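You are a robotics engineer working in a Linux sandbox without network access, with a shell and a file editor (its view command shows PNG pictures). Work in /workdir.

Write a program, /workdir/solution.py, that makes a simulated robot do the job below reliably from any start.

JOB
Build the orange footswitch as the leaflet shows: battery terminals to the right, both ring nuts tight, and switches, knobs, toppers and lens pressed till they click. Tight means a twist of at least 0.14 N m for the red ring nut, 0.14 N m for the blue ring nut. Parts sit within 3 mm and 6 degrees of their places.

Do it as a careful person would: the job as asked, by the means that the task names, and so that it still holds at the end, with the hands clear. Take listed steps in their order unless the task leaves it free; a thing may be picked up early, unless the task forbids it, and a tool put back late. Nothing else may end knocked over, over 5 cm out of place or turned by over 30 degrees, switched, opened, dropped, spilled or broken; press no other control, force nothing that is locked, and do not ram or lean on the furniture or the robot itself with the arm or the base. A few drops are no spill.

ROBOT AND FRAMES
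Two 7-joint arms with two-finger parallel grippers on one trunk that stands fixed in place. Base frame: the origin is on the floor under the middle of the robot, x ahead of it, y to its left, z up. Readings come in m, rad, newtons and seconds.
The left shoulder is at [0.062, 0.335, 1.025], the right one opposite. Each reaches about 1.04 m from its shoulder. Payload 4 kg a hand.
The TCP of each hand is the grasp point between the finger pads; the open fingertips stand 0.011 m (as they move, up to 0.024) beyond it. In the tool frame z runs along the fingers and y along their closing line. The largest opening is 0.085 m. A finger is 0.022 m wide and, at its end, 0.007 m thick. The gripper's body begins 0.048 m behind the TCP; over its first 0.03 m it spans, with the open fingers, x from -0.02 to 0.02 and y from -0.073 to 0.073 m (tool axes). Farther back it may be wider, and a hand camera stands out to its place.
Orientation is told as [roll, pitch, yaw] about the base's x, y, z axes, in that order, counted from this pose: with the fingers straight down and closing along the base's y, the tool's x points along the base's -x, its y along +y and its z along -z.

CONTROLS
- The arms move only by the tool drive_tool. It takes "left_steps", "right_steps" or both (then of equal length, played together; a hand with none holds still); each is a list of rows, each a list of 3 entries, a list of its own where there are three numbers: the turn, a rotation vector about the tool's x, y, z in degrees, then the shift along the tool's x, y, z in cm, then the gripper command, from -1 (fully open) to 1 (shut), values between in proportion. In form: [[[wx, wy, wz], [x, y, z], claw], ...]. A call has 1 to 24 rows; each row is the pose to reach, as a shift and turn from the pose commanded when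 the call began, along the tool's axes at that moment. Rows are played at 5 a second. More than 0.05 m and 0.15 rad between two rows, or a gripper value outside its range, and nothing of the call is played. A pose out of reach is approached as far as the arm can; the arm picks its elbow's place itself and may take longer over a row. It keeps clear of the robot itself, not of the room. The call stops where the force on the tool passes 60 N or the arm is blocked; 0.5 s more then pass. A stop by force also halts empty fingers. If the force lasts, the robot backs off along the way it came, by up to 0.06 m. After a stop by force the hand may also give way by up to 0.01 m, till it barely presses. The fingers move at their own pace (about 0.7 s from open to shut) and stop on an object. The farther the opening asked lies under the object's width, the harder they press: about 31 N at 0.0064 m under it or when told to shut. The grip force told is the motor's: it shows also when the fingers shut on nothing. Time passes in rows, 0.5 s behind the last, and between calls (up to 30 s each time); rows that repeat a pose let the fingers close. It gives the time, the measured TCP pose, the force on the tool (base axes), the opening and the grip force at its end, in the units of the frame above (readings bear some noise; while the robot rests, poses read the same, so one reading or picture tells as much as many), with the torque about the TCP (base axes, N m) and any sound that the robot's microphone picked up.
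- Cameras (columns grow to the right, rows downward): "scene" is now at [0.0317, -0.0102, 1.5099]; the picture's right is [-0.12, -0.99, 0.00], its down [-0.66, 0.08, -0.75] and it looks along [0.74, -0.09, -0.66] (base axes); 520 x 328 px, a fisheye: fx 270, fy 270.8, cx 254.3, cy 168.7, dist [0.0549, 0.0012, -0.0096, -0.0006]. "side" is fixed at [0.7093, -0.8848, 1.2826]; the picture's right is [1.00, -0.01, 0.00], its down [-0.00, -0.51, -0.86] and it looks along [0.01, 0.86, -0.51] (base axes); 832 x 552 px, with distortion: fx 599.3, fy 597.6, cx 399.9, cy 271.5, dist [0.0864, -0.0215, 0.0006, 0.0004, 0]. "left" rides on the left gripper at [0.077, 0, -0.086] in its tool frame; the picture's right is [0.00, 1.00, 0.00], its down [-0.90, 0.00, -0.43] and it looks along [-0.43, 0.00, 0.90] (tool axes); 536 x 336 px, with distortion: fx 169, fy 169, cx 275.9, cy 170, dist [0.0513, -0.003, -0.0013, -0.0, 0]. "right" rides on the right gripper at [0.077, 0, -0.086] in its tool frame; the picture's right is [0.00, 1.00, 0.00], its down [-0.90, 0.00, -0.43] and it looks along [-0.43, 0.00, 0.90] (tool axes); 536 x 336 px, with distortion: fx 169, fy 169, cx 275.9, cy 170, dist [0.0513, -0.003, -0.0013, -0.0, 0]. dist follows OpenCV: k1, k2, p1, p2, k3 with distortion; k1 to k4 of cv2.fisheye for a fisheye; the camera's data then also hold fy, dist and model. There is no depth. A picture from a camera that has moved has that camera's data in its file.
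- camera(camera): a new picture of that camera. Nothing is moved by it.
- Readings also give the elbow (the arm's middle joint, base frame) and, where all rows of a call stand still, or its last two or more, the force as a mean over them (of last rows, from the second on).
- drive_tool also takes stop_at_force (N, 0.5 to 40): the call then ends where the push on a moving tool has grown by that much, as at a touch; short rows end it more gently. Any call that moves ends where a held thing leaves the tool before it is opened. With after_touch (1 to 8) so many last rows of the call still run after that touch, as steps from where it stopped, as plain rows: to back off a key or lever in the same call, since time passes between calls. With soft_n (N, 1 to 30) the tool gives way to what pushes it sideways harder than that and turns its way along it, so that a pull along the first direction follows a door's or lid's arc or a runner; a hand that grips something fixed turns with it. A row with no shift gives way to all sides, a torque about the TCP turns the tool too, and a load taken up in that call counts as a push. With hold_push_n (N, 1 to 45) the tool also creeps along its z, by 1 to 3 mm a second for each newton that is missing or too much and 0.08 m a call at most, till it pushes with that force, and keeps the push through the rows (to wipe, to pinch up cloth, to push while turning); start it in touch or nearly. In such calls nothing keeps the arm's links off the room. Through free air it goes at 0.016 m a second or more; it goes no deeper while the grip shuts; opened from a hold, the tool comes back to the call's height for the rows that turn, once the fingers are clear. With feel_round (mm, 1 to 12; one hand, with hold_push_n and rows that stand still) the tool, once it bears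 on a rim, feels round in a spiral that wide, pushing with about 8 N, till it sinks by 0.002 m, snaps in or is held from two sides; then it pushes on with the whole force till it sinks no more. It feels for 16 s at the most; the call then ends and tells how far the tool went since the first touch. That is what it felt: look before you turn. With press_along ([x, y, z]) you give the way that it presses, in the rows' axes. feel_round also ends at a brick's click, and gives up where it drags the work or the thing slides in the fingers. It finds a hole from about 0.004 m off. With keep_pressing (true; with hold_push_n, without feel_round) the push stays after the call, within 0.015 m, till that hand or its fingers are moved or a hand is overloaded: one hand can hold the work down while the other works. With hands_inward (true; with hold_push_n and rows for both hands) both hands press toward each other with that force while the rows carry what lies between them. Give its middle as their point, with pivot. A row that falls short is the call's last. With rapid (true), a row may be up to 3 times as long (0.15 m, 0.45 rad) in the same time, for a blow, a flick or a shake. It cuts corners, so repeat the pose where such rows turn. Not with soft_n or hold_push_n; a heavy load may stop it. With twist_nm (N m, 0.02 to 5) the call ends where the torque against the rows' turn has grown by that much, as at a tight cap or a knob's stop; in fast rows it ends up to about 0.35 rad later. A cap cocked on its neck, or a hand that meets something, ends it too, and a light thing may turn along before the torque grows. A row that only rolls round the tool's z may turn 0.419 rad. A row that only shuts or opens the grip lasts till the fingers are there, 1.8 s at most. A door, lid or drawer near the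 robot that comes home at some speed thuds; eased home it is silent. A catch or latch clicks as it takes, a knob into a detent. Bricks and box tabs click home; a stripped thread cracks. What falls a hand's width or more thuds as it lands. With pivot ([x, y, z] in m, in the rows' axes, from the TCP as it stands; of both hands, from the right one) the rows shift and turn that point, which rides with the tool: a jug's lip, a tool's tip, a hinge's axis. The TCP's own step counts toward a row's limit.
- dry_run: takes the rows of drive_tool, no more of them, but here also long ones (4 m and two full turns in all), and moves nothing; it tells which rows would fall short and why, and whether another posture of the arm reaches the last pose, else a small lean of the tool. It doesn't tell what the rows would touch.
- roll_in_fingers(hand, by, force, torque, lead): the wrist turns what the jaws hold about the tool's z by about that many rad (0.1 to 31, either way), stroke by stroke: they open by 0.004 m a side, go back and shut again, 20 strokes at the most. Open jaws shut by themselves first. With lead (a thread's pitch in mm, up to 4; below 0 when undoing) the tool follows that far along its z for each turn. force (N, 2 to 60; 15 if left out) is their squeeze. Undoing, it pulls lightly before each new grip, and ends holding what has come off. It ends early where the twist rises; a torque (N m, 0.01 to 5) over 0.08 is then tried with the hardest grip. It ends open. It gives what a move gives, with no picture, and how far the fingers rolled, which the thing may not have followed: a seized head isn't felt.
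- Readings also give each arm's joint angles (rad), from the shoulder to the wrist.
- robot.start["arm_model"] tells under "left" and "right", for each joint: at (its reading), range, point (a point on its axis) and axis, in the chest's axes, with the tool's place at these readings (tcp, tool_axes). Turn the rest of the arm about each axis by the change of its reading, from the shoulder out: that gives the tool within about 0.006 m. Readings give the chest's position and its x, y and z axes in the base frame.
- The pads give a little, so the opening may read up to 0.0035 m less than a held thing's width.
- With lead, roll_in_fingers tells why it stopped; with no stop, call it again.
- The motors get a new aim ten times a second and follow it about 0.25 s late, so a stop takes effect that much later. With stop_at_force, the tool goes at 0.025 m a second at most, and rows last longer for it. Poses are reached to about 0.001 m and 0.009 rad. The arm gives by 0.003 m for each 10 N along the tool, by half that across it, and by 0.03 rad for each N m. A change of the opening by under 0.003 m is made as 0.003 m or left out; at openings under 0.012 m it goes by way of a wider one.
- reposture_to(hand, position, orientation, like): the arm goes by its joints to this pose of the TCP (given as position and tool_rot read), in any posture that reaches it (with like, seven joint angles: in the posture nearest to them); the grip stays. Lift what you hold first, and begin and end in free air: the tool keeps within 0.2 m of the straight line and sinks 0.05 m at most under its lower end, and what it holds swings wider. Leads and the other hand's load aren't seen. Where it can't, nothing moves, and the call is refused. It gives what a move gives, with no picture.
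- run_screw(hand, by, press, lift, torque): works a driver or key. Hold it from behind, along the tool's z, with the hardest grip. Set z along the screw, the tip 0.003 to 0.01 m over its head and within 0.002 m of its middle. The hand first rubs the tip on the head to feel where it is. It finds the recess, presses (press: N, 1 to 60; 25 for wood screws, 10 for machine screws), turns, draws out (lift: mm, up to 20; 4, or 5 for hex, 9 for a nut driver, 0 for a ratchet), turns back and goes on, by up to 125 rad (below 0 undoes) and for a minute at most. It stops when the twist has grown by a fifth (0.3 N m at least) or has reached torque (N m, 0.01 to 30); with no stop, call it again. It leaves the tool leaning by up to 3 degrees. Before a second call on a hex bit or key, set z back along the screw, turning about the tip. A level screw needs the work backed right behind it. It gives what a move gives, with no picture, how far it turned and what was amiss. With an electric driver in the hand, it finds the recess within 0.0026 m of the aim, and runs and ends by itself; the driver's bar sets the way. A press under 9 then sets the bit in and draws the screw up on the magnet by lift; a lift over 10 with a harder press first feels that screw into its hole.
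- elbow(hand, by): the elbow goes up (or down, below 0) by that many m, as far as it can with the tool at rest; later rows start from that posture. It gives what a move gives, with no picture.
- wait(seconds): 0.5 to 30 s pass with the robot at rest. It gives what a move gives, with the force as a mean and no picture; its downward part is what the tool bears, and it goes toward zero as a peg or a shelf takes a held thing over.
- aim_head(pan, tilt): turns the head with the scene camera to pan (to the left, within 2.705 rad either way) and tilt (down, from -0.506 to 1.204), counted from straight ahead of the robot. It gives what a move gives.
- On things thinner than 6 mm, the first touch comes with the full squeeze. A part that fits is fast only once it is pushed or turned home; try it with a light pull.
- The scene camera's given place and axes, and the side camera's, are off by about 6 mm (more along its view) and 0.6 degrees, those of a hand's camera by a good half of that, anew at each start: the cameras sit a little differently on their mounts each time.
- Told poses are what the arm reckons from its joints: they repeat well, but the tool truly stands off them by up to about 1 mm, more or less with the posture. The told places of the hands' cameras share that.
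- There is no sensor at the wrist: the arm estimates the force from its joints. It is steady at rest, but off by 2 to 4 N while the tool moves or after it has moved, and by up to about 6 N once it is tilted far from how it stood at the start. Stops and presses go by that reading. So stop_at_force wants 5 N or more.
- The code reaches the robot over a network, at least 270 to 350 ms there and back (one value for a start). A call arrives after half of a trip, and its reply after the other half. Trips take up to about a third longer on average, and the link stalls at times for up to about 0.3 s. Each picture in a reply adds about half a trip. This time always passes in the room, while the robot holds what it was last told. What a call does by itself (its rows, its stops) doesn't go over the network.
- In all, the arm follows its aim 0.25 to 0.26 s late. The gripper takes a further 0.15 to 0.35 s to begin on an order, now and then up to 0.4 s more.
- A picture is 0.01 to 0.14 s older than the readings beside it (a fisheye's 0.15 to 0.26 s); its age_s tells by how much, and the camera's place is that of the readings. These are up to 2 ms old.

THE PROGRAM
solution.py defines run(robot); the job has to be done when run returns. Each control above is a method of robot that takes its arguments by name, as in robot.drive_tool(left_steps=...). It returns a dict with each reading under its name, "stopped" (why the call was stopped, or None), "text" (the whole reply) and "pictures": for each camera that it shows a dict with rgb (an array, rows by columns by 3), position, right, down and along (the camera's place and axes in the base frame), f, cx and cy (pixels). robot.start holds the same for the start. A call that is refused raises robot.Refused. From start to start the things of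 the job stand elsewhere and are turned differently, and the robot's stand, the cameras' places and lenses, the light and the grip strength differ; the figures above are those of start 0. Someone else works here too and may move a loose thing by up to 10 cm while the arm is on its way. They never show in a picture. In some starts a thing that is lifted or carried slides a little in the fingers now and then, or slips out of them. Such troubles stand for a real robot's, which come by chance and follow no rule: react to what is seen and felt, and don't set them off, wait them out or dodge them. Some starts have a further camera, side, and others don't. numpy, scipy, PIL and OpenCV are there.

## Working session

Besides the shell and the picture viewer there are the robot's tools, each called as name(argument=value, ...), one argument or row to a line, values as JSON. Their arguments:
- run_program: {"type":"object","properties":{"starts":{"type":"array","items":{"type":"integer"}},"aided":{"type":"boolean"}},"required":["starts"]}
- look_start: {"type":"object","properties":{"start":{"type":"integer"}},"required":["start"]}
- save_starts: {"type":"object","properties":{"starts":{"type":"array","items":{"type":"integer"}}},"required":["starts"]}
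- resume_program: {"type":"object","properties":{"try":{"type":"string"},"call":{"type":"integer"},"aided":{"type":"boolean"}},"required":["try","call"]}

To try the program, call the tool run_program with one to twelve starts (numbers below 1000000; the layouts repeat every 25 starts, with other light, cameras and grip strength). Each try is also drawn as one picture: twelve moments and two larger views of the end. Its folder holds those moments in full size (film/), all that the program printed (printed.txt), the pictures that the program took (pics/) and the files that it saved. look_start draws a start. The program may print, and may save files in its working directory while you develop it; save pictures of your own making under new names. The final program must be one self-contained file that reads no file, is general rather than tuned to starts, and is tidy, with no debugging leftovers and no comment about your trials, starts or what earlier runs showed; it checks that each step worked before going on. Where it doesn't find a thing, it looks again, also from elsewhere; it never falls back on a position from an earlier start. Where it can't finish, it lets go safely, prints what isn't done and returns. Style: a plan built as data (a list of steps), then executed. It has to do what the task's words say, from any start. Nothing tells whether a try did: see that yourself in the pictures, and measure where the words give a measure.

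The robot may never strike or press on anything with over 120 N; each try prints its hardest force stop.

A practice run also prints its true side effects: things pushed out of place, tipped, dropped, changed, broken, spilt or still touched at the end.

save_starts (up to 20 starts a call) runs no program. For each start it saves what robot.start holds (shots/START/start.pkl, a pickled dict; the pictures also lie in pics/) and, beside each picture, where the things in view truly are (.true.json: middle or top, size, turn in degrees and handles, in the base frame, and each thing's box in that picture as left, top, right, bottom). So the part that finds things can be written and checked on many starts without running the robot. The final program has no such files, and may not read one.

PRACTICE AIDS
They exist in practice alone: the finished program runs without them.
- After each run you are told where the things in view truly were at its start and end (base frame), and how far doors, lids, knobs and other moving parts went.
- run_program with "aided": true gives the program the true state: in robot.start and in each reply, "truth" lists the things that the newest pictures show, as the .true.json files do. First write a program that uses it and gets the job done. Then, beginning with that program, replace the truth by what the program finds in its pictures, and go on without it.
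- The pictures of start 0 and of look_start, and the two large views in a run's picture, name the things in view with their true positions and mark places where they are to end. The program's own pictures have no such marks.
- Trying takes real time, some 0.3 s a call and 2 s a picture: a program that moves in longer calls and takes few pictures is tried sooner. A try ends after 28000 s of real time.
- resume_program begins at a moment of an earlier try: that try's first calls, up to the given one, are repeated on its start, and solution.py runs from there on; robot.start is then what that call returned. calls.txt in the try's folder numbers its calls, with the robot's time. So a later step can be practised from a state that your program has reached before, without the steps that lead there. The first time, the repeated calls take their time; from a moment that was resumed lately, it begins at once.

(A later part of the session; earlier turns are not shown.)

```bash
cd /workdir/dev; cat src/50_plan* src/60_bench*
```

```text
# ------------------------------------------------------------------ the plan

class Step:
    """A step of the leaflet: the `action` ("lay", "press" or "screw") that mounts a part.

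    `place` is where the part's foot ends, in mm in the plate's frame, and `entry` how much higher it
    first meets its seat. `hides` is the earlier step whose part lies loose under this one.
    """

    def __init__(self, action, name, handling, place, entry, hides=None):
        self.action, self.thing, self.handling = action, Thing(name, handling.kind), handling
        self.place, self.entry, self.hides = np.array(place) * MM, entry * MM, hides
        self.setbacks = 0

    def seat(self, plate):
        return plate @ pose(self.place + self.thing.kind.middle * EZ)


def make_plan():
    battery = Handling(BATTERY, [(EY, 26), (EX, 49), (EZ, 17)], 4, slack=7)
    switches = {colour: Handling(switch(colour), [(EY, 20)], 7) for colour in BUSHINGS}
    card = Handling(CARD, [(EY, 44)], -5)
    cover = Handling(COVER, [(EY, 57)], 12, (0, 7, 14, 22, 32, 42, 52))
    washer = Handling(WASHER, [(EY, 27)], -6.5, (0, 7, 14), slack=9)
    nuts = {colour: Handling(nut(colour), [(EY, 24)], 1.5) for colour in BUSHINGS}
    knob = Handling(KNOB, [(EY, 19)], 4)
    toppers = {colour: Handling(topper(colour), [(EY, 22)], 3) for colour in BUSHINGS}
    lens = Handling(LENS, [(EY, 12)], 2.5, drop=5)
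    lay_battery = Step("lay", "battery", battery, (0, 0, 3.5), 10)
    lay_card = Step("lay", "card", card, (0, 0, 24), 8, hides=lay_battery)
    return [
        lay_battery,
        *[Step("press", f"{c} switch", switches[c], (*at, 16.5), 6) for c, at in BUSHINGS.items()],
        lay_card,
        Step("lay", "cover", cover, (0, 0, 3.5), 64, hides=lay_card),
        *[Step("lay", "washer", washer, (*at, 43), 24) for at in BUSHINGS.values()],
        *[Step("screw", f"{c} ring nut", nuts[c], (*at, 52), 15) for c, at in BUSHINGS.items()],
        *[Step("press", "knob", knob, (*at, 44), 13) for at in SHAFTS],
        *[Step("press", f"{c} topper", toppers[c], (*at, 58), 9) for c, at in BUSHINGS.items()],
        Step("press", "lens", lens, (*LED, 43), 9),
    ]


# ------------------------------------------------------------------ looking and getting about

class Bench:
    """Both arms at the bench: how they move over it and what they see on it."""

    def __init__(self, robot, things):
        self.link, self.things, self.scene = Link(robot), things, None
        self.arms = [Arm(self.link, hand) for hand in HANDS]

    def get_ready(self):
        """Brings the hands over the bench, finds the plate, calibrates the cameras and surveys the parts."""
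        for arm in self.arms:
            arm.go(pose([0.64, np.clip(arm.aim[1, 3], -0.35, 0.15), 0.95], arm.aim[:3, :3]))
        for arm in self.arms:
            arm.go(pose([0.66, arm.side * 0.27, 0.91], tool_axes(np.pi)))
            arm.raise_elbow()
        plate, views = self.seek_plate(), []
        for arm in self.arms[::-1]:
            arm.plate = plate
            seen = self.view_plate(arm) + self.view_side(arm)
            arm.camera.mount, arm.plate, share = calibrate(seen, plate)
            print("calib", arm.hand, round(share, 2), arm.plate[:3, 3], round(np.degrees(heading(arm.plate[:3, 0])), 2))  #DBG
            if share < 0.4:
                raise Setback(f"the {arm.hand} camera doesn't show the plate clearly")
            arm.go(self.parking(arm))
            arm.parked = True
            views += seen
        both = sum(arm.plate for arm in self.arms)
        self.scene = Scene(pose(both[:3, 3] / 2, turn(heading(both[:3, 0]) * EZ)), self.things)
        self.scene.find_cloth(views)
        self.scene.search(views)
        for t in self.things: print(t.name, t.pose is not None and brief(t.pose))  #DBG

    def seek_plate(self):
        for arm in self.arms[::-1]:
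            home = arm.aim
            for x, aside in itertools.product((0.74, 0.62), (0.08, 0.28)):
                arm.go(arm.camera_over(np.array([x, arm.side * aside, BENCH_HEIGHT]), np.pi, 0.22), settle=1)
                plate = find_plate(arm.look())
                if plate is not None:
                    return plate
            arm.go(home)
        raise Setback("the plate isn't to be seen")

    def view_plate(self, arm):
        views, outward = [], np.pi - arm.side * np.pi / 2
        for x, aside, yaw, opening in ((0, 0.05, -outward, 0.05), (0.025, 0, np.pi, 0.025), (0, 0.03, outward, WIDEST)):
            arm.go(arm.camera_over(arm.plate[:3, 3] + [x, arm.side * aside, 0], yaw, 0.175), opening, settle=2)
            views.append(arm.look())
        return views

    def view_side(self, arm):
        """Pictures of the arm's half of the bench."""
        views = []
        for x, aside in ((0.065, 0.12), (-0.075, 0.21), (0.065, 0.30), (-0.055, 0.39)):
            goal = arm.camera_over(arm.plate[:3, 3] + [x, arm.side * aside, 0], np.pi - arm.side * np.pi / 2, 0.205)
            if self.scene:
                self.travel(arm, goal, WIDEST)
            else:
                arm.go(goal, WIDEST, settle=1)
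            views.append(arm.look())
        return views

    @staticmethod
    def parking(arm):
        return pose(arm.plate[:3, 3] + [-0.015, arm.side * 0.4, 0.135], tool_axes(np.pi))

    def park(self, arm):
        if not arm.parked:
            self.fly(arm, self.parking(arm))
            arm.parked = True

    def travel(self, arm, goal, opening=None):
        """Takes the arm to a pose, once the other one is out of the way."""
        for other in self.arms:
            if other is not arm:
                self.park(other)
        arm.parked = False
        self.fly(arm, goal, opening)

    def fly(self, arm, goal, opening=None):
        """Goes up, over all that is or may be on the bench, and down, swinging out no farther than needed."""
        points, step, margin = gripper_points(40, 85), 0.045, 0.012
        if arm.load:
            points = np.vstack([points, apply(arm.load.held, arm.load.thing.kind.skin[::5])])
            step, margin = 0.03, margin + arm.load.sag
        farthest = max(0.88, *(apply(T, points)[:, 0].max() for T in (arm.aim, goal)))

        def across(height):
            a, b = (shifted(T, max(height - T[2, 3], 0) * EZ) for T in (arm.aim, goal))
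            return [shifted(T, min(farthest - apply(T, points)[:, 0].max(), 0) * EX)
                    for T in [a] + arm.route(a, b, step)]

        path = across(0)
        dense = np.array([shifted(a, f * (b - a)[:3, 3]) for a, b in zip(path, path[1:]) for f in (0, 0.33, 0.67)] + [goal])
        tallest = max((X[:, 2].max() for X in self.scene.bodies(t for t in self.things if not t.mounted)), default=0)
        far = np.linalg.norm((goal - arm.aim)[:2, 3]) > 0.1
        rise = overlap(dense, points, self.scene.clutter(tallest * far)) + margin
        ascent = []
        if rise.max() > 0:
            path = across((dense[:, 2, 3] + rise)[rise > 0].max())
            ascent = between(arm.aim, path[0], step)
            path += path[-1:] + between(path[-1], goal, step)
        arm.move(ascent + path, opening, settle=2, late=len(ascent))
        arm.raise_elbow()

    def vantage(self, arm, point, earlier):
        """A tool pose that shows the point closely and at a slant, from another side than the earlier views."""
        axes = [turn(-lean * DEG * EY) @ tool_axes(yaw * DEG) for lean in (0, 20, 40) for yaw in range(0, 360, 15)]
        rays = [MOUNT[:3, :3] @ [0, np.sin(a), np.cos(a)] for a in np.radians([-20, -5, 7])]
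        options = [(pose(point - R @ (MOUNT[:3, 3] + far * ray), R), R @ ray, far)
                   for R, ray, far in itertools.product(axes, rays, (0.135, 0.15, 0.17, 0.2, 0.24, 0.3))]
        T, ray, far = (np.array(column) for column in zip(*options))
        line = point - ray[:, None] * np.arange(0.04, 0.13, 0.01)[:, None]
        cost = far / 0.01 + 0.5 * abs(arm.posture(T)[2] - arm.roll) + 12 * (1 + T[:, 2, 2])
        cost += 10 * (self.scene.cloth.at(line) > line[..., 2]).any(1) + 12 * abs(np.arccos(-ray[:, 2]) - 0.55)
        for view in earlier:
            cost += 12 * np.clip(1 - np.arccos(np.clip(ray @ unit(point - view.eye[:3, 3]), -1, 1)) / 0.75, 0, 1)
        fits = arm.reaches(T) & (ray[:, 2] < -0.55)
        fits[fits] = overlap(T[fits], gripper_points(85), self.scene.clutter()) < -0.012
        if not fits.any():
            raise Setback(f"the {arm.hand} hand can't get a view of {point.round(2)}")
        return T[np.where(fits, cost, np.inf).argmin()]

    def nearest_arm(self, point):
        return self.arms[0] if point[1] > 0 else self.arms[1]

    def view_point(self, arm, point, earlier=()):
        self.travel(arm, self.vantage(arm, point, earlier), WIDEST)
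        return arm.look()

    def see_plate(self, arm, view):
        """Follows the plate, which has some play in its jig: by the sockets, or by the cover once that is on."""
        cover = [t for t in self.things if t.mounted and t.kind is COVER]
        kind, place = (LID, inv(self.scene.plate) @ cover[0].pose) if cover else (PLATE, np.eye(4))
        front = self.scene.bodies(t for t in self.things if t.mounted
                                  and (t.pose[2, 3] > self.scene.level + 0.04 or not cover))
        if arm.load:
            front += [apply(view.tool @ arm.load.held, piece.corners) for piece in arm.load.thing.kind.pieces]
        free = view.free & ~view.paint(front, inv(view.eye), 1)

        def moved(plate, x):
            return nudged(plate, [x[0], x[1], 0, 0, 0, x[2]])

        x, share = fit(lambda x: [Sight(view, kind, inv(view.eye) @ moved(arm.plate, x) @ place, free)],  #DBG
                       [MM, MM, 0.01], (4, 3, 2), 12)  #DBG
        print("plate", (x[:2] / MM).round(1), round(x[2] / DEG, 2), round(share, 2)); NOTE("plate", view, kind, moved(arm.plate, x) @ place, free)  #DBG
        x, _ = fit(lambda x: [Sight(view, kind, inv(view.eye) @ moved(arm.plate, x) @ place, free)],
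                   [MM, MM, 0.01], (4, 3, 2), 12)
        for each in self.arms:
            each.plate = moved(each.plate, x)

    def survey(self):
        """Looks over the whole bench anew, for all parts that are still loose."""
        views = []
        for arm in sorted(self.arms, key=lambda arm: arm.parked):
            views += [self.view_point(arm, arm.plate[:3, 3] + [0, arm.side * 0.05, 0.04])] + self.view_side(arm)
        for thing in self.things:
            if not thing.mounted:
                thing.forget()
        self.scene.search(views)
        for t in self.things: t.mounted or print("  survey", t.name, t.pose is not None and brief(t.pose))  #DBG

    def seek(self, thing):
        """Looks at one part of the bench after another, beginning where the thing last was, till it is found."""
        centre = self.scene.plate[:3, 3]
        trace = centre if thing.trace is None else np.r_[thing.trace[:2], self.scene.level]
        points = [centre + [x, y, 0] for x in (-0.14, 0, 0.14) for y in np.linspace(-0.48, 0.48, 7)]
        views = []
        for point in [trace, trace] + sorted(points, key=lambda point: np.linalg.norm(point - trace)):
            views = views[-1:] + [self.view_point(self.nearest_arm(point), point, views[-1:])]
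            self.scene.search(views)
            print("seek", thing.name, point.round(2), thing.pose is not None and brief(thing.pose))  #DBG
            if thing.pose is not None:
                return
        raise Setback(f"the {thing.name} isn't to be found")

    def examine(self, thing, arm):
        """Looks closely at where the thing was, from a third side too if it lies oddly.
        Returns whether it is still there."""
        scene, point = self.scene, thing.pose[:3, 3]
        support, views = scene.support(thing), []
        for count in (2, 3):
            while len(views) < count:
                views.append(self.view_point(arm, point, views))
            value, P = scene.best_pose(thing, point, views, support)
            print("examine", thing.name, len(views), round(value, 2), P is not None and brief(P)); P is not None and [NOTE("exam", q.view, thing, P, q.free) for q in scene.witness(thing, point, views)(P)]; TRUE(thing, P)  #DBG
            if value < 0.3:
                break
            point = P[:3, 3]
            if value > 0.78 and P[2, 2] > -0.1 and abs(P[2, :3]).max() > 0.998:
                break
        if value > FOUND - 0.1:
            moved = np.linalg.norm((P - thing.pose)[:2, 3])
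            thing.pose, thing.views = P, views
            return moved < 0.03
        scene.mirages.append((thing.kind, thing.pose[:3, 3]))
        thing.forget()
        scene.search(views)
        return False

    def locate(self, thing, arm=None):
        """Makes sure where the thing lies now, as this arm sees it if it is still there."""
        for _ in range(5):
            if thing.pose is None:
                self.seek(thing)
            if self.examine(thing, arm or self.nearest_arm(thing.pose[:3, 3])):
                return
            arm = None
        raise Setback(f"the {thing.name} isn't to be made out")
```

```bash
cd /workdir/dev; cat src/70_porter* src/80_builder* src/90_main*
```

```text
# ------------------------------------------------------------------ taking parts and putting them down

ASKEW = 10 * DEG


class Porter(Bench):
    """Takes parts and puts them down. `shunned` are the tool poses that went wrong with the part at hand."""

    def __init__(self, robot, things):
        super().__init__(robot, things)
        self.shunned = []

    @staticmethod
    def span(kind, held):
        """How far a thing in this pose in the tool frame reaches toward each pad."""
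        x, y, z = apply(held, kind.skin).T
        y = y[(abs(x) < 0.014) & (z < 0.026)]
        return np.array([y.min(initial=0), y.max(initial=0)])

    def opening_for(self, thing, T):
        """How far to open the fingers round the thing, and the tool pose T raised as that asks for."""
        girth, hard = 2 * abs(self.span(thing.kind, inv(T) @ thing.pose)).max(), self.scene.obstacles(thing)
        openings = [min(round(girth / MM + spare), 85) for spare in SPARES]
        near = [overlap(T[None], gripper_points(opening), hard.widened(2))[0] for opening in openings]
        opening = openings[np.argmin(np.maximum(near, 0) - np.array(SPARES) * 0.1 * MM)]
        rise = np.clip(overlap(T[None], gripper_points(opening), hard)[0], 0, 3 * MM)
        return opening * MM, shifted(T, rise * approach(T))

    @staticmethod
    def clearance(thing, T, opening):
        """How far the tool has to rise from T for its fingertips to be well over the thing."""
        top = apply(thing.pose, thing.kind.corners)[:, 2].max()
        return max(top + 8 * MM - apply(T, finger_bodies(opening)[0])[:, 2].min(), 0.012)

    def centre_load(self, arm):
        """Follows how the pads push the held thing: to their middle, and square to them as far as its width shows."""
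        load, kind = arm.load, arm.load.thing.kind
        y, excess = load.held[1, :3], arm.width - load.width
        axis = unit(y * [1, 1, 0]) if kind.spins == 24 else np.round(y / abs(y).max() * 0.51)
        kept = excess / max(np.ptp(self.span(kind, load.held)) - load.width, excess) if excess > MM else 0
        load.held = nudged(load.held, np.r_[0, 0, 0, (1 - kept) * swing(load.held[:3, :3] @ axis, EY)])
        load.held[1, 3] -= self.span(kind, load.held).mean() if kept else load.held[1, 3]

    def last_look(self, arm, thing):
        """How the thing's pose has to be corrected, or None if it isn't there any more."""
        view, point = arm.look(), thing.pose[:3, 3]
        views = [view] + [v for v in thing.views if v.camera is arm.camera]
        P = slide(thing.pose, self.scene.witness(thing, point, views, 2))
        value = score(self.scene.witness(thing, point, [view])(P))
        print("hover", round(value, 2), brief(P), ((P - thing.pose)[:3, 3] / MM).round(1)); [NOTE("hover", q.view, thing, P, q.free) for q in self.scene.witness(thing, point, [view])(P)]  #DBG
        if value < 0.2 or np.linalg.norm(P[:3, 3] - point) > 5 * MM:
            return None
        round_and_upright = thing.kind.spins == 24 and abs(P[2, 2]) > 0.9
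        return pose(P[:3, 3] - point) if round_and_upright else P @ inv(thing.pose)

    def pick(self, thing, move, seen=True):
        """Takes the thing, after a last look if it has been `seen` where it lies.

        Returns whether that went as planned. If not, the hand is empty and clear of the thing.
        """
        arm = move.arm
        opening, T = self.opening_for(thing, move.pick)
        over = self.clearance(thing, T, opening)
        self.travel(arm, shifted(T, max(over + 4 * MM, 0.025) * approach(T)), max(opening, 0.045))
        correction = self.last_look(arm, thing) if seen else np.eye(4)
        if correction is None:
            return False
        thing.pose, T = correction @ thing.pose, correction @ T
        arm.go(shifted(T, over * approach(T)), opening, settle=2)
        top = apply(thing.pose, thing.kind.pieces[0].corners)[:, 2].max()
        depth = top - apply(T, finger_bodies(opening)[0])[:, 2].min()
        if arm.touch(T, 10, 3 * MM * (depth < 3 * MM), 5 * MM) > max(0.4 * depth, 3 * MM):
            arm.rise(over)
            raise Setback(f"the fingers met something at the {thing.name}")
        T, square = arm.tool, (move.width + 1) * MM
        held = inv(T) @ thing.pose
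        if not square - 5 * MM < arm.grip(0) < max(square, np.ptp(self.span(thing.kind, held))) + 2.5 * MM:
            print("wrong width", round(arm.width / MM, 1))  #DBG
            arm.grip(max(opening, arm.width + 5 * MM))
            arm.rise(over)
            return False
        arm.load = Load(thing, held, min(arm.width, square), T)
        self.centre_load(arm)
        print("grip", round(arm.width / MM, 1), np.degrees(turn_of(arm.load.held[:3, :3] @ held[:3, :3].T)).round(1), (arm.load.held - held)[:3, 3].round(4) / MM)  #DBG
        thing.forget()
        return True

    def see_load(self, arm):
        """Finds how the thing sits in the fingers now, where a long one may have swung down. Returns the view."""
        load, view = arm.load, arm.look()
        self.centre_load(arm)
        free = self.scene.unhidden(view, load.thing, apply(view.tool, load.held[:3, 3]))

        def sights(held):
            return [Sight(view, load.thing.kind, inv(arm.camera.mount) @ held, free)]

        def refined(held, handicap):
            x, share = fit(lambda x: sights(nudged(held, x)), [MM, 0.5 * MM, 2 * MM, 0.01, 0.04, 0.01], (9, 6, 4, 3, 3), 16)
            return score(sights(nudged(held, x))) + 0.4 * share - handicap, nudged(held, x)

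        results = [refined(load.held, 0)]
        if load.thing.kind.radius > 0.05:
            pivot, down = pose((tip_depth(arm.width) - 0.008) * EZ), -view.tool[2, :3] * [1, 0, 1]
            swung = [shifted(pivot @ pose(R=turn(by * DEG * EY)) @ inv(pivot) @ load.held, sunk * MM * down)
                     for by in range(-42, 43, 6) for sunk in (0, 4, 8)]
            results.append(refined(max(swung, key=lambda held: score(sights(held))), 0.12))
        was = load.held  #DBG
        load.held = max(results, key=first)[1]
        print("in hand", round(score(sights(was)), 2), round(score(sights(load.held)), 2), ((load.held - was)[:3, 3] / MM).round(1), np.degrees(turn_of(load.held[:3, :3] @ was[:3, :3].T)).round(1), round(arm.width / MM, 1), np.array([r[0] for r in results]).round(2)); NOTE("held", view, load.thing, load.held, free)  #DBG
        return view

    @staticmethod
    def tool_for(load, goal, near):
        """The tool pose nearest to `near` that has the held thing at the goal."""
        T, spins = goal @ inv(load.held), load.thing.kind.spins
        spin = turn_of(goal[:3, :3].T @ near[:3, :3] @ T[:3, :3].T @ goal[:3, :3])[2]
        return goal @ spun(spin - wrap(spin, 2 * np.pi / spins) * (spins < 24)) @ inv(load.held)

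    def let_go(self, arm):
        """Opens the fingers a little and draws them out. The thing is taken to lie where it was held."""
        load, arm.load = arm.load, None
        load.thing.pose = arm.tool @ load.held
        opening, _ = self.opening_for(load.thing, arm.tool)
        arm.grip(max(opening, arm.width + 4 * MM))
        arm.rise(self.clearance(load.thing, arm.aim, opening))

    def put_down(self, arm, goal, planned):
        """Stands the held thing on the board in the goal pose, with the tool about as planned.
        If it hangs askew, the board levels it."""
        load = arm.load
        print("stop", brief(planned, True))  #DBG
        self.travel(arm, shifted(planned, (0.025 + load.sag) * EZ))
        self.see_load(arm)
        T, force = self.tool_for(load, goal, planned), 6
        if angle(T[:3, 2], planned[:3, 2]) > ASKEW:
            T, force = planned, 15
        else:
            arm.go(shifted(T, 0.02 * EZ))
        if arm.touch(T, force, 4 * MM, 3 * MM) > 8 * MM + 0.2 * load.sag:
            self.shunned.append(planned)
            raise Setback(f"something is in the way of putting the {load.thing.name} down")
        self.let_go(arm)
        load.thing.pose[2, 3] = self.scene.level - load.thing.kind.lowest(load.thing.pose[:3, :3])

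    @staticmethod
    def fingertips_at(arm, point, yaw, opening):
        """The tool pose that has the fingertips at the point, leaning as little as the arm's reach allows."""
        outward = unit((point - arm.shoulder) * [1, 1, 0])
        for lean in (0, 1, 2, 4, 8, 14, 22, 32, 42, 52):
            R = turn(lean * DEG * np.cross(outward, EZ)) @ tool_axes(yaw)
            T = pose(point - tip_depth(opening) * R[:, 2], R)
            if arm.reaches(T):
                return T
        raise Setback(f"the {arm.hand} hand doesn't reach {point.round(2)}")

    def drag(self, thing):
        """Draws a thing that no grip fits toward the open board, with shut fingertips pressed on its top."""
        middle, body = thing.pose[:3, 3], thing.bodies()[0]
        aside = (middle - self.scene.plate[:3, 3]) * [1, 1, 0]
        way = -EX if aside[0] > 0.1 else unit(aside)
        behind = np.clip(((middle - body) @ way).max() - 6 * MM, 0, 0.025)
        point = np.r_[(middle - behind * way)[:2], body[:, 2].max()]
        arm = self.nearest_arm(point)
        T = self.fingertips_at(arm, point, np.pi, 0)
        print("drag", brief(T, True))  #DBG
        if overlap(T[None], gripper_points(0), self.scene.obstacles(thing))[0] < 2 * MM:
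            self.travel(arm, shifted(T, 0.03 * EZ), 0)
            if arm.touch(T, 6, 0.02) < 0.012:
                pressed = shifted(arm.aim, -1.5 * MM * EZ)
                arm.play([pressed] + between(pressed, shifted(pressed, 0.045 * way), 5 * MM), stop_at_force=25)
            arm.rise(0.03)

    def free_hands(self):
        """Puts what is still held back where it was taken from, and notes where a thing was lost."""
        for arm in self.arms:
            if arm.load and self.link.clicked:
                self.let_go(arm)
            elif arm.load:
                load, arm.load = arm.load, None
                load.thing.trace = arm.tool[:3, 3]
                load.width = min(load.width, arm.grip(0))
                if load.width > MM:
                    arm.load = load
                    if np.linalg.norm((arm.tool - load.origin)[:3, 3]) > 0.02:
                        self.travel(arm, shifted(load.origin, (0.03 + load.sag) * EZ))
                    arm.touch(load.origin, 10, 3 * MM)
                    self.let_go(arm)


# ------------------------------------------------------------------ mounting the parts

ATTEMPTS = 8


class Builder(Porter):
    """Carries out the steps of the plan."""

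    def bring(self, step):
        """Gets the part into a grip in which it can be mounted and returns that move, or None if the part
        turns out to have fallen onto its seat. A part that was mounted in vain is taken off first."""
        thing, seat, arm = step.thing, step.seat(self.scene.plate), None
        for _ in range(8):
            loose, thing.mounted = not thing.mounted, False
            if loose:
                self.locate(thing, arm)
                if np.linalg.norm((thing.pose - seat)[:3, 3]) < 4 * MM and thing.kind.apart(thing.pose, seat) < 10 * DEG:
                    return None
            planner = Planner(self.scene, self.arms, step, self.shunned)
            move = planner.first_move(straight=loose)
            if move is None:
                self.drag(thing)
                raise Setback(f"no grip fits the {thing.name} where it lies")
            if move.place is not None and step.hides and not self.sits_right(step.hides):
                if not self.carry_out(step.hides):
                    raise Setback(f"the {step.hides.thing.name} under it is out of place")
                continue
            print("move", move.arm.hand, brief(move.pick, True), move.place is not None and brief(move.place, True))  #DBG
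            arm = move.arm
            self.shunned.append(move.pick)
            if self.pick(thing, move, seen=loose):
                self.shunned.pop()
                arm.rise(0.015 + (0 if loose else step.entry))
                if move.place is not None:
                    return move
                self.put_down(arm, *planner.stop_for(arm))
        raise Setback(f"the {thing.name} couldn't be got into a good grip")

    def insert(self, step, move):
        """Lowers the held part onto its seat, and gives it a firm push if it is one that clicks."""
        arm, load, T, clicks = move.arm, move.arm.load, move.place, step.action == "press"
        for _ in range(3):
            T = self.tool_for(load, step.seat(arm.plate), T)
            self.travel(arm, shifted(T, min(step.entry + 0.045, 0.09) * EZ))
            self.see_plate(arm, self.see_load(arm))
            T = self.tool_for(load, step.seat(arm.plate), T)
            above = shifted(T, (step.entry + 5 * MM) * EZ)
            if np.linalg.norm(arm.within_reach(above) - above) > MM or angle(T[:3, 2], move.place[:3, 2]) > ASKEW:
                break
            arm.go(above, settle=1)
            fingers = overlap(T[None], gripper_points(round(arm.width / MM)), self.scene.obstacles())[0]
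            allowed = max(fingers, 0) + 4 * MM
            state = lambda tag: print(tag, ((inv(step.seat(arm.plate)) @ arm.tool @ load.held)[:3, 3] / MM).round(1), "allowed", round(allowed / MM, 1), np.round(arm.read("contact_force"), 1), self.link.clicked)  #DBG
            state("above")  #DBG
            if arm.touch(T, 7, 8 * MM) > allowed:
                state("rim")  #DBG
                arm.feel_round(PUSH if clicks else 10)
            state("touch")  #DBG
            if clicks and self.link.clicked:
                return
            if arm.tool[2, 3] - T[2, 3] < allowed:
                if clicks:
                    arm.push()
                    state("push")  #DBG
                return
            arm.rise(above[2, 3] - arm.aim[2, 3])
        self.shunned += [load.origin, move.place]
        raise Setback(f"the {step.thing.name} doesn't go onto its seat")

    def place(self, step):
        """Puts the part on its seat and lets go of it."""
        move = self.bring(step)
        if move:
            self.insert(step, move)
            self.let_go(move.arm)
        step.thing.pose, step.thing.mounted = step.seat(self.scene.plate), True

    def arm_for(self, step):
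        """The arm at work, if it reaches the part's seat with its fingers straight down; else the nearer one."""
        T = pose(step.seat(self.scene.plate)[:3, 3] + 0.04 * EZ, tool_axes(np.pi))
        return min(self.arms, key=lambda arm: (not arm.reaches(T), arm.parked, np.linalg.norm(T[:3, 3] - arm.shoulder)))

    def sits_right(self, step):
        """Whether pictures, from a second side if need be, show the part on its seat."""
        thing, arm, views = step.thing, min(self.arms, key=lambda arm: arm.parked), []
        for _ in range(2):
            views.append(self.view_point(arm, thing.pose[:3, 3], views))
            if thing.kind is not COVER:
                self.see_plate(arm, views[-1])
            seat = step.seat(arm.plate)
            sights = self.scene.witness(thing, seat[:3, 3], views)
            x, _ = fit(lambda x: sights(nudged(seat, x)), [4 * MM] * 3 + [0.07] * 3, (6, 4, 3, 2), 30)
            there, best = score(sights(seat)), score(sights(nudged(seat, x)))
            print("mounted", round(there, 2), round(best, 2), (x[:3] / MM).round(1), np.degrees(x[3:]).round(1)); [NOTE("mounted", q.view, thing, nudged(seat, x), q.free) for q in sights(seat)]; TRUE(thing, seat)  #DBG
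            near = np.linalg.norm(x[:3]) < 3 * MM and thing.kind.apart(seat, nudged(seat, x)) < 6 * DEG
            if max(there, best) > max(0.4, score(sights(seat @ spun(np.pi))) - 0.05) and (near or there > best - 0.08):
                return True
        return False

    def press_on_top(self, step):
        """Presses on the part with shut fingers."""
        arm, top = self.arm_for(step), step.thing.kind.corners[:, 2].max()
        T = self.fingertips_at(arm, apply(step.seat(arm.plate), top * EZ), np.pi - arm.side * np.pi / 2, 0)
        self.travel(arm, shifted(T, 0.015 * EZ), 0)
        arm.touch(T, 7, 4 * MM)
        print("thumb", round((arm.tool - T)[2, 3] / MM, 1))  #DBG
        arm.push()
        print("thumb", round((arm.tool - T)[2, 3] / MM, 1), self.link.clicked)  #DBG
        arm.rise(0.015)

    def tighten(self, step):
        """Turns a ring nut down. Returns whether it is tight: the twist has risen, and it is felt at the thread's end."""
        arm, height, gap, twisted = self.arm_for(step), 2 * step.thing.kind.middle, np.inf, False
        yaw = np.pi + heading(step.thing.pose[:3, 3] - arm.shoulder) + 1.0

        def tool_at(z, opening):
            foot = apply(arm.plate, step.place - THREAD * EZ)
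            return self.fingertips_at(arm, foot + z * EZ, yaw, opening)

        self.travel(arm, shifted(tool_at(height, 0.015), 0.025 * EZ), 0.034)
        self.see_plate(arm, arm.look())
        for _ in range(6):
            top, before = tool_at(height, 0.015), gap
            arm.go(shifted(top, (min(gap, THREAD + 5 * MM) + 5 * MM) * EZ), 0.015, settle=3)
            gap = arm.touch(top, 6, 4 * MM, 1.5 * MM)
            arm.rise(5 * MM)
            print("nut", round(gap / MM, 1), twisted); TRUE(step.thing, step.thing.pose)  #DBG
            if twisted and gap < 2.5 * MM:
                return True
            if gap > THREAD + 5 * MM or not twisted and gap > max(before - MM, 2.5 * MM):
                break
            way = np.clip(gap + MM, 2 * MM, 4.5 * MM)
            arm.grip(0.034)
            arm.touch(tool_at(max(gap, way) + 1.5 * MM, 0.024), 10)
            if twisted:
                arm.turn_nut(-np.pi)
                arm.grip(0.034)
            twisted = arm.turn_nut(2 * np.pi * way / PITCH)
            arm.grip(0.034)
            arm.rise(height + 5 * MM)
        return False

    def lay(self, step):
        if not (step.thing.mounted and self.sits_right(step)):
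            self.place(step)
            if not self.sits_right(step):
                raise Setback(f"the {step.thing.name} doesn't sit right")

    def press(self, step):
        if not self.link.clicked:
            self.place(step)
        for _ in range(2):
            if not self.link.clicked:
                self.press_on_top(step)
        if not self.link.clicked:
            raise Setback(f"the {step.thing.name} hasn't clicked")
        step.thing.pose, step.thing.mounted = step.seat(self.scene.plate), True

    def screw(self, step):
        if not step.thing.mounted:
            self.lay(step)
        if not self.tighten(step):
            self.place(step)
            raise Setback(f"the {step.thing.name} didn't run down its thread")
        step.thing.pose = shifted(step.seat(self.scene.plate), -THREAD * EZ)

    def carry_out(self, step):
        """Does a step, with a new look at everything after each setback. Returns whether it is done."""
        self.link.clicked, self.shunned = False, []
        while step.setbacks < ATTEMPTS:
            try:
                if self.scene is None:
                    self.get_ready()
                elif step.setbacks:
                    self.free_hands()
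                    self.survey()
                self.scene.mirages = []
                getattr(self, step.action)(step)
                return True
            except Exception as setback:
                step.setbacks += 1
                print(f"Setback with the {step.thing.name}: {setback}")
                isinstance(setback, Setback) or print(traceback.format_exc())  #DBG
        return False

    def withdraw(self):
        """Lets go safely and takes the hands clear of the work."""
        for _ in range(3):
            try:
                self.free_hands()
                for arm in self.arms if self.scene else ():
                    self.park(arm)
                return
            except Exception as setback:
                print(f"Setback while withdrawing: {setback}")


def run(robot):
    plan = make_plan()
    builder = Builder(robot, [step.thing for step in plan])
    while plan and builder.carry_out(plan[0]):
        plan.pop(0)
    builder.withdraw()
    if plan:
        print("Not done:", ", ".join(f"{step.action} the {step.thing.name}" for step in plan))
    else:
        print("The footswitch is built.")
```

```bash
cd /workdir; ls runs/ | tail -14; ls runs/023_start305 | head -40; grep -n "injected" runs/023_start305/log.txt; awk '/injected at \(0.657/{f=1} f' runs/023_start305/log.txt | cut -c1-170 | head -75
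```

```text
018_start330
022_start112
023_start1005
023_start110
023_start113
023_start117
023_start118
023_start121
023_start122
023_start123
023_start305
023_start330
023_start6030
023_start6056
calls.txt
film
film.png
log.txt
notes.pkl
pics
printed.txt
replies.txt
solution.py
state0.pkl
state1.pkl
state10.pkl
state11.pkl
state12.pkl
state13.pkl
state14.pkl
state2.pkl
state3.pkl
state4.pkl
state5.pkl
state6.pkl
state7.pkl
state8.pkl
state9.pkl
views.pkl
34:Setback injected at (0.642,-0.071,0.825) 271/0/0
121:Setback injected at (0.684,0.053,0.826) 270/14/0
176:Setback injected at (0.756,-0.267,0.824) 165/7/0
209:Setback injected at (0.739,-0.230,0.824) 196/7/0
372:Setback injected at (0.657,-0.332,0.826) 141/-7/0
Setback injected at (0.657,-0.332,0.826) 141/-7/0
Setback with the lens: the lens slipped in the fingers
  survey lens (0.6688,-0.3126,0.7648) up [ 0.89  0.   -0.45] yaw -125
examine lens 2 0.82 (0.6679,-0.3129,0.7640) up [-0.  0.  1.] yaw -6
   TRUE yellow lens [-1.1 -0.9  0.2] tilt 155 0.0 yaw -55.0 -6.0 [0.754, 0.773]
plan cost 0.1 6.6 True
move right (0.667,-0.310,0.786) 279/-7/0 (0.684,-0.100,0.829) 180/-7/0
hover 0.86 (0.6679,-0.3129,0.7640) up [-0.  0.  1.] yaw -12 [ 0.1 -0.   0. ]
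grip 12.0 [ 0.3  0.  -0. ] [0.  0.1 0. ]
in hand 0.58 0.59 [-0.  -0.   1.8] [-0.  -0.3  0. ] 12.0 [0.59]
   truth yellow lens [-2.5  0.6 -0.4] tilt 158 0.2 yaw -154.0 -104.5
plate [-0.2  0. ] 0.07 0.87
above [ 0.6 -0.4 13.1] allowed 4.0 [-0.4 -1.1  0.8] False
rim [0.3 0.6 8.4] allowed 4.0 [-0.9 -0.3 -0.3] False
  call 702 stopped in row 8 (right hand): it sank and bears again, or is held from two sides; the commanded pose is now t []
touch [-7.6  0.9  3. ] allowed 4.0 [-1.9 -1.4  0.6] False
push [-7.7  1.   2.9] allowed 4.0 [-0.7 -1.3  3.3] False
thumb 0.9
thumb -0.8 False
thumb -0.6
thumb -0.7 False
Setback with the lens: the lens hasn't clicked
plan cost 2.3 20.4 False
move right (0.672,-0.100,0.830) 180/22/0 False
wrong width 0.0
examine lens 2 0.0 False
examine lens 2 0.85 (0.6838,-0.0766,0.8073) up [ 0.89  0.   -0.45] yaw 56
   TRUE yellow lens [-1.1  0.5  0.2] tilt 117 117.0 yaw -96.0 56.0 [0.797, 0.817]
examine lens 3 0.88 (0.6837,-0.0765,0.8073) up [ 0.89  0.   -0.45] yaw 58
   TRUE yellow lens [-1.2  0.7  0.2] tilt 117 117.0 yaw -96.0 58.1 [0.797, 0.817]
drag (0.685,-0.078,0.839) 180/0/0
Setback with the lens: no grip fits the lens where it lies
  survey lens (0.6840,-0.0769,0.8073) up [ 0.89  0.   -0.45] yaw 64
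examine lens 2 0.84 (0.6838,-0.0767,0.8073) up [ 0.89  0.   -0.45] yaw 63
   TRUE yellow lens [-1.1  0.4  0.2] tilt 117 117.0 yaw -96.0 62.5 [0.797, 0.817]
examine lens 3 0.88 (0.6838,-0.0768,0.8073) up [ 0.89  0.   -0.45] yaw 60
   TRUE yellow lens [-1.1  0.4  0.2] tilt 117 117.0 yaw -96.0 59.7 [0.797, 0.817]
drag (0.685,-0.079,0.839) 180/0/0
Setback with the lens: no grip fits the lens where it lies
  survey lens (0.6842,-0.0785,0.8099) up [ 0.98  0.15 -0.14] yaw 100
examine lens 2 0.86 (0.6838,-0.0765,0.8073) up [ 0.89  0.   -0.45] yaw 58
   TRUE yellow lens [-1.1  0.7  0.2] tilt 117 117.0 yaw -96.0 58.2 [0.797, 0.817]
examine lens 3 0.89 (0.6837,-0.0766,0.8073) up [ 0.89  0.   -0.45] yaw 64
   TRUE yellow lens [-1.3  0.6  0.2] tilt 117 117.0 yaw -96.0 64.4 [0.797, 0.817]
plan cost 31.2 85.3 False
move left (0.669,-0.075,0.833) 86/3/-32 False
hover 0.89 (0.6847,-0.0777,0.8073) up [ 0.89  0.   -0.45] yaw 63 [ 1.1 -1.2  0. ]
wrong width 0.0
examine lens 2 0.88 (0.6890,-0.0834,0.8083) up [ 0.92 -0.16  0.35] yaw 96
   TRUE yellow lens [-1.  -1.6  2.4] tilt 87 69.5 yaw 159.0 95.7 [0.798, 0.815]
examine lens 3 0.87 (0.6896,-0.0823,0.8070) up [ 0.98  0.13 -0.12] yaw 125
   TRUE yellow lens [-0.4 -0.1  1. ] tilt 87 96.7 yaw 159.0 125.1 [0.798, 0.815]
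drag (0.690,-0.085,0.838) 180/0/0
Setback with the lens: no grip fits the lens where it lies
  survey lens (0.6892,-0.0821,0.8083) up [0.98 0.19 0.02] yaw 172
examine lens 2 0.88 (0.6884,-0.0826,0.8065) up [-0.  0.  1.] yaw 4
   TRUE yellow lens [-1.6 -0.6  0.7] tilt 87 0.0 yaw 159.0 4.4 [0.798, 0.815]
drag (0.689,-0.083,0.837) 180/0/0
Setback with the lens: no grip fits the lens where it lies
  survey lens (0.6896,-0.0821,0.8065) up [-0. -0.  1.] yaw -8
examine lens 2 0.86 (0.6883,-0.0831,0.8065) up [-0.  0.  1.] yaw -1
   TRUE yellow lens [-1.7 -1.1  0.7] tilt 87 0.0 yaw 159.0 -1.0 [0.798, 0.815]
drag (0.688,-0.083,0.837) 180/0/0
Setback with the lens: no grip fits the lens where it lies
  survey lens (0.6895,-0.0820,0.8065) up [-0. -0.  1.] yaw -11
examine lens 2 0.87 (0.6884,-0.0829,0.8065) up [-0.  0.  1.] yaw -4
   TRUE yellow lens [-1.6 -0.9  0.7] tilt 87 0.0 yaw 159.0 -3.8 [0.798, 0.815]
drag (0.688,-0.083,0.837) 180/0/0
Setback with the lens: no grip fits the lens where it lies
===== end call 935 clock 2264.0 real 3535 cpu 99 MB 351
```

```bash
cd /workdir; awk '/injected at \(0.701/{f=1} f' runs/023_start330/log.txt | cut -c1-170 | head -75; cat dev/t_dev.py
```

```text
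Setback injected at (0.701,-0.174,0.823) 123/0/0
  call 419 stopped in row 3 (right hand): the held thing left the tool; the commanded pose is now the measured one []
Setback with the red ring nut: the red ring nut slipped in the fingers
  survey red ring nut (0.7030,-0.1759,0.8237) up [ 0.44 -0.02  0.9 ] yaw -58
  survey blue ring nut (0.7139,-0.3197,0.7615) up [-0.  0.  1.] yaw 1
  survey knob (0.7231,-0.4126,0.7665) up [-0.  0.  1.] yaw 1
  survey knob (0.7423,-0.4603,0.7665) up [-0.  0.  1.] yaw 2
  survey knob (0.8035,-0.4225,0.7665) up [-0.  0.  1.] yaw -6
  survey red topper (0.5571,-0.2403,0.7679) up [ 0.99 -0.13  0.1 ] yaw 60
  survey blue topper (0.5831,-0.3372,0.7635) up [-0.  0.  1.] yaw -1
  survey lens (0.6452,-0.4305,0.7638) up [-0.  0.  1.] yaw 2
examine red ring nut 2 0.87 (0.7017,-0.1749,0.8183) up [-0.73  0.62  0.29] yaw 15
   TRUE red ring nut [0.7 0.1 0.3] tilt 74 73.1 yaw -152.0 14.6 [0.802, 0.834]
examine red ring nut 3 0.48 (0.7026,-0.1751,0.8278) up [ 0.85  0.32 -0.42] yaw -23
   TRUE red ring nut [ 1.6 -0.1  9.8] tilt 74 115.0 yaw -152.0 -23.4 [0.802, 0.834]
seek red ring nut [ 0.7  -0.18  0.76] (0.7089,-0.2071,0.7782) up [ 0.99 -0.13  0.  ] yaw -160
examine red ring nut 2 0.0 False
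seek red ring nut [ 0.71 -0.21  0.76] False
seek red ring nut [ 0.71 -0.21  0.76] False
seek red ring nut [ 0.7  -0.26  0.76] False
seek red ring nut [ 0.7  -0.1   0.76] False
seek red ring nut [ 0.84 -0.26  0.76] False
seek red ring nut [ 0.56 -0.26  0.76] (0.5515,-0.2393,0.7615) up [-0. -0.  1.] yaw 0
examine red ring nut 2 0.88 (0.5518,-0.2405,0.7639) up [ 0.02 -0.08  1.  ] yaw 5
   TRUE red ring nut [-149.2  -65.5  -54.1] tilt 74 4.7 yaw -152.0 4.7 [0.802, 0.834]
examine red ring nut 3 0.88 (0.5519,-0.2405,0.7640) up [ 0.03 -0.04  1.  ] yaw 2
   TRUE red ring nut [-149.1  -65.5  -54. ] tilt 74 3.0 yaw -152.0 2.2 [0.802, 0.834]
plan cost 6.5 18.6 False
move right (0.551,-0.240,0.785) 182/2/2 False
hover 0.83 (0.5518,-0.2406,0.7640) up [ 0.03 -0.04  1.  ] yaw 3 [-0.1 -0.1  0. ]
grip 21.6 [ 0.1  0.  -0. ] [ 0.  -0.1  0. ]
stop (0.599,-0.181,0.783) 270/0/0
in hand 0.83 0.88 [-0.8 -0.  -0.2] [ 0.   1.3 -0. ] 21.6 [1.11]
   truth red switch topper [0.9 0.7 0.6] tilt 2 1.2 yaw 57.0 89.9
examine red ring nut 2 0.83 (0.5970,-0.1813,0.7615) up [-0.  0.  1.] yaw -1
   TRUE red ring nut [-104.    -6.3  -56.5] tilt 74 0.0 yaw -152.0 -0.8 [0.801, 0.834]
plan cost 0.0 0.0 True
move right (0.597,-0.181,0.783) 134/0/0 (0.696,-0.032,0.835) 135/0/0
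hover 0.84 (0.5970,-0.1812,0.7615) up [-0.  0.  1.] yaw -1 [0. 0. 0.]
grip 21.6 [-0.3  0.  -0. ] [0.  0.1 0. ]
in hand 0.85 0.88 [0.1 0.  0.7] [ 0.   0.1 -0. ] 21.6 [1.1]
   truth red switch topper [-0.5  0.8 -1.9] tilt 0 0.4 yaw 59.0 0.3
plate [-0.  0.] -0.09 0.76
above [ 0.3  0.1 19.4] allowed 4.0 [-0.7  0.4  0.9] False
rim [ 0.2  0.2 12.5] allowed 4.0 [-1.4  0.3  1.2] False
  call 519 stopped in row 8 (right hand): it sank and bears again, or is held from two sides; the commanded pose is now t []
touch [-0.5 -0.6  6.5] allowed 4.0 [-0.7  0.9  2.3] False
in hand 0.88 0.88 [-0.1  0.  -0.1] [ 0.  -0.1 -0. ] 21.6 [1.1]
   truth red switch topper [-0.7  0.7 -1.9] tilt 1 0.2 yaw 59.0 0.4
plate [-0.1  0.1] -0.05 0.74
above [-0.1  0.3 20. ] allowed 4.0 [-0.7  0.7  1.1] False
rim [-0.  -0.  12.4] allowed 4.0 [-1.1  1.2  0.6] False
  call 526 stopped in row 8 (right hand): it sank and bears again, or is held from two sides; the commanded pose is now t []
touch [-0.2 -0.5  7.2] allowed 4.0 [-2.7  1.5  2.5] False
in hand 0.87 0.87 [-0.3  0.  -0.6] [ 0.  -0.1  0. ] 21.6 [1.09]
   truth red switch topper [-0.1  1.  -2. ] tilt 7 0.2 yaw 61.0 0.4
plate [0.1 0.1] -0.02 0.74
above [-0.2 -0.5 19.9] allowed 4.0 [-1.1  0.   0. ] False
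rim [-0.3 -0.8  8.1] allowed 4.0 [-1.2  1.   2.2] False
  call 533 stopped in row 8 (right hand): it sank and bears again, or is held from two sides; the commanded pose is now t []
touch [ 0.6 -2.5  7.9] allowed 4.0 [-0.5  0.5  2.5] False
Setback with the red ring nut: the red ring nut doesn't go onto its seat
  survey red ring nut (0.7120,-0.1913,0.8040) up [ 0. -0.  1.] yaw 3
  survey blue ring nut (0.7137,-0.3196,0.7615) up [-0.  0.  1.] yaw 1
  survey knob (0.7231,-0.4126,0.7665) up [-0.  0.  1.] yaw -1
  survey knob (0.8035,-0.4226,0.7665) up [-0.  0.  1.] yaw -2
  survey knob (0.7423,-0.4603,0.7665) up [-0.  0.  1.] yaw 3
  survey red topper (0.5990,-0.1821,0.7635) up [-0.  0.  1.] yaw 6
  survey blue topper (0.5830,-0.3372,0.7635) up [-0.  0.  1.] yaw -2
  survey lens (0.6452,-0.4305,0.7638) up [-0.  0.  1.] yaw -2
examine red ring nut 2 0.86 (0.7122,-0.1918,0.8040) up [ 0. -0.  1.] yaw 3
   TRUE red ring nut [ 0.2 -0.8 -0. ] tilt 180 0.0 yaw -128.0 2.7 [0.8, 0.808]
plan cost 0.1 12.1 False
move right (0.712,-0.192,0.825) 138/0/0 False
hover 0.83 (0.7122,-0.1918,0.8040) up [ 0. -0.  1.] yaw 3 [-0. -0.  0.]


import pickle,time,traceback,os,zlib
DEBUG=True
np.set_printoptions(suppress=True,linewidth=200,precision=4)
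_out=print
def print(*a,file_='log.txt',**k):
    _out(*a,**k,file=open(file_,'a'))
def brief(P,tool=False):
    if tool:
        e=Rotation.from_matrix(P[:3,:3]@FINGERS_DOWN).as_euler('ZYX',degrees=True).round().astype(int)
        return f'({P[0,3]:.3f},{P[1,3]:.3f},{P[2,3]:.3f}) {e[0]%360}/{e[1]}/{e[2]}'
    return f'({P[0,3]:.4f},{P[1,3]:.4f},{P[2,3]:.4f}) up {P[2,:3].round(2)} yaw {np.degrees(heading(P[:3,0])):.0f}'
PICS=[]
TRUTH=[None]
def NOTE(tag,view,thing,P,free):
    if TRUTH[0] and tag=='held':
        W=view.tool@P;k=thing.kind;c=apply(W,np.array([k.corners.min(0),k.corners.max(0)]).mean(0))
        t=min(TRUTH[0],key=lambda t:np.linalg.norm(t['centre']-c))
        print('   truth',t['name'],((c-t['centre'])/MM).round(1),'tilt',t['tilt'],round(np.degrees(angle(W[:3,2],EZ)),1),'yaw',t['yaw'],round(np.degrees(heading(W[:3,0])),1))
    pickle.dump((tag,view.n,getattr(thing,'name',None) or ('lid' if thing is LID else 'plate'),P,np.packbits(free)),open('notes.pkl','ab'))
def TRUE(thing,P):
    if TRUTH[0] and P is not None:
        k=thing.kind;c=apply(P,np.array([k.corners.min(0),k.corners.max(0)]).mean(0))
        t=min([t for t in TRUTH[0] if t['name'].split()[-1]==thing.name.split()[-1]] or TRUTH[0],key=lambda t:np.linalg.norm(t['centre']-c))
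        print('   TRUE',t['name'],((c-t['centre'])/MM).round(1),'tilt',t['tilt'],round(np.degrees(angle(P[:3,2],EZ)),1),'yaw',t['yaw'],round(np.degrees(heading(P[:3,0])),1),t.get('foot_top_z'))
_look=Arm.look
def look(self):
    v=_look(self);v.n=len(PICS)
    PICS.append(1);pickle.dump((self.link.robot.last,self.hand,v.width,self.camera.mount,self.camera.board),open('views.pkl','ab'))
    print('  view',v.n,self.hand,brief(v.tool,True),file_='replies.txt');return v
Arm.look=look
def stream(p):
    f=open(p,'rb');o=[]
    while True:
        try:o.append(pickle.load(f))
        except EOFError:return o
class Proxy:
    def __init__(s,r,n=0): s.r,s.n,s.start,s.Refused=r,n,r.start,r.Refused
    def __getattr__(s,name):
        def f(**k):
            rep=getattr(s.r,name)(**k);s.n+=1
            if name=='camera': s.last=rep['pictures'][k['camera']];TRUTH[0]=rep.get('truth')
            o={a:(len(b) if 'steps' in a else np.round(b,3).tolist() if not isinstance(b,str) else b) for a,b in k.items()}
            h='left' if 'left_steps' in k or k.get('hand')=='left' else 'right'
            if name!='camera':
                ex=[l for l in rep['text'].split('\n') if not l.startswith(('clock','left_','right_','chest','head pan','left joints','right joints'))]
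                _out(s.n,name.replace('drive_tool',''),*[f'{a}={b}' for a,b in o.items()],'|t',rep.get('clock'),*[(np.round(rep[h+'_'+q],4).tolist()) for q in('position','tool_rot','contact_force','wrist_torque','width','gripper_force')],*ex,file=open('replies.txt','a'))
            if rep.get('stopped') and ('as much as was asked' not in rep['stopped'] or '(hand on' in rep['stopped']) or 'heard' in rep['text'] or name=='drive_tool' and 'out of reach' in rep['text']: print('  call',s.n,(rep['stopped'] or ''.join(re.findall('out of reach.*',rep['text']))[45:]).replace('the force on the tool changed by as much as was asked','TOUCH')[:110],re.findall('heard:.*',rep['text']))
            if 0: print('  call',s.n,rep['stopped'][:150].replace('the force on the tool changed by as much as was asked; the commanded pose now lies on the row\'s line, as far along as the tool got','TOUCH').replace('the force on the tool changed by as much as was asked','TOUCH')[:90])
            return rep
        return f
def save(b,i,n):
    sc=b.scene
    if sc is None: return
    pickle.dump(dict(n=n,rd={k:v for k,v in b.link.readings.items() if k not in('pictures','truth')},arms=[dict(bias=a.bias,aim=a.aim,opening=a.opening,plate=a.plate,parked=a.parked,mount=a.camera.mount,board=a.camera.board) for a in b.arms],
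        plate=sc.plate,ground=zlib.compress(pickle.dumps(sc.ground.cells),1),cloth=zlib.compress(pickle.dumps(sc.cloth.cells),1),
        things=[(t.pose,t.mounted,[v.n for v in t.views]) for t in b.things]),open(f'state{i}.pkl','wb'))
def restore(b,folder,i,copy=True):
    d=pickle.load(open(f'{folder}/state{i}.pkl','rb'));pics=stream(f'{folder}/views.pkl')
    for a,s in zip(b.arms,d['arms']):
        a.bias,a.aim,a.opening,a.plate,a.parked,a.camera.mount,a.camera.board=[s[k] for k in('bias','aim','opening','plate','parked','mount','board')]
    b.scene=Scene(d['plate'],b.things);b.scene.ground=Relief(pickle.loads(zlib.decompress(d['ground'])));b.scene.cloth=Relief(pickle.loads(zlib.decompress(d['cloth'])))
    V={}
    for t,(P,m,vs) in zip(b.things,d['things']):
        for n in vs:
            if n not in V:
                p=pics[n];V[n]=View(p[0],b.arms[HANDS.index(p[1])].camera,p[2]);V[n].n=len(PICS);PICS.append(1)
                if copy: pickle.dump(p,open('views.pkl','ab'))
        t.pose,t.mounted,t.views=P,m,[V[n] for n in vs]
    return d
def extra(b,plan): pass
START=int(re.findall(r'start(\d+)',os.getcwd())[-1]) if 'start' in os.getcwd() else -1
def hook(b,plan,i): pass
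DROPS={305:{0:.3,3:.25,5:.3,6:.5,14:.3},330:{1:.3,4:.1,7:.4,9:.4,12:.5}}.get(START,{})
STEP=[0]
_insert=Builder.insert
def insert(self,step,move):
    if STEP[0] in DROPS:
        f=DROPS.pop(STEP[0]);arm=move.arm;P=shifted(arm.aim,f*(move.place-arm.aim)[:3,3]*[1,1,0]+0.025*EZ)
        self.fly(arm,P);load,arm.load=arm.load,None;arm.grip(min(arm.width+.02,.085));arm.play([arm.aim]*3);arm.go(shifted(arm.aim,.03*EZ));arm.grip(0);arm.load=load
        print('Setback injected at',brief(P,True))
    return _insert(self,step,move)
Builder.insert=insert
def run(robot):
    plan=make_plan();things=[s.thing for s in plan];R=Proxy(robot);first=0;t0=time.time()
    try:
        if RESUME:
            folder,first='/workdir/runs/'+RESUME[0],RESUME[1]
            d=pickle.load(open(f'{folder}/state{first}.pkl','rb'));R.start={**d['rd'],**robot.start};R.n=d['n']
            b=Builder(R,things);restore(b,folder,first)
        else:
            b=Builder(R,things)
            try: b.get_ready()
            except Setback as e: print('Setback',e)
        for i in range(first,UPTO):
            STEP[0]=i;save(b,i,R.n);print('=====',i,things[i].name,'call',R.n,'clock',b.link.readings.get('clock'),'real',round(time.time()-t0),'cpu',round(time.process_time()))
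            if not b.carry_out(plan[i]): _out('FAILED at',i,things[i].name);break
            if hook(b,plan,i): break
        else:
            save(b,UPTO,R.n);extra(b,plan);_out('done')
        b.withdraw();print('===== end call',R.n,'clock',b.link.readings.get('clock'),'real',round(time.time()-t0),'cpu',round(time.process_time()),'MB',__import__('resource').getrusage(0).ru_maxrss//1000)
        _out(*[l[:90] for l in open('log.txt') if l.startswith('Setback')][:6],sep='')
    except Exception:
        print(traceback.format_exc());_out(traceback.format_exc()[-400:])
```

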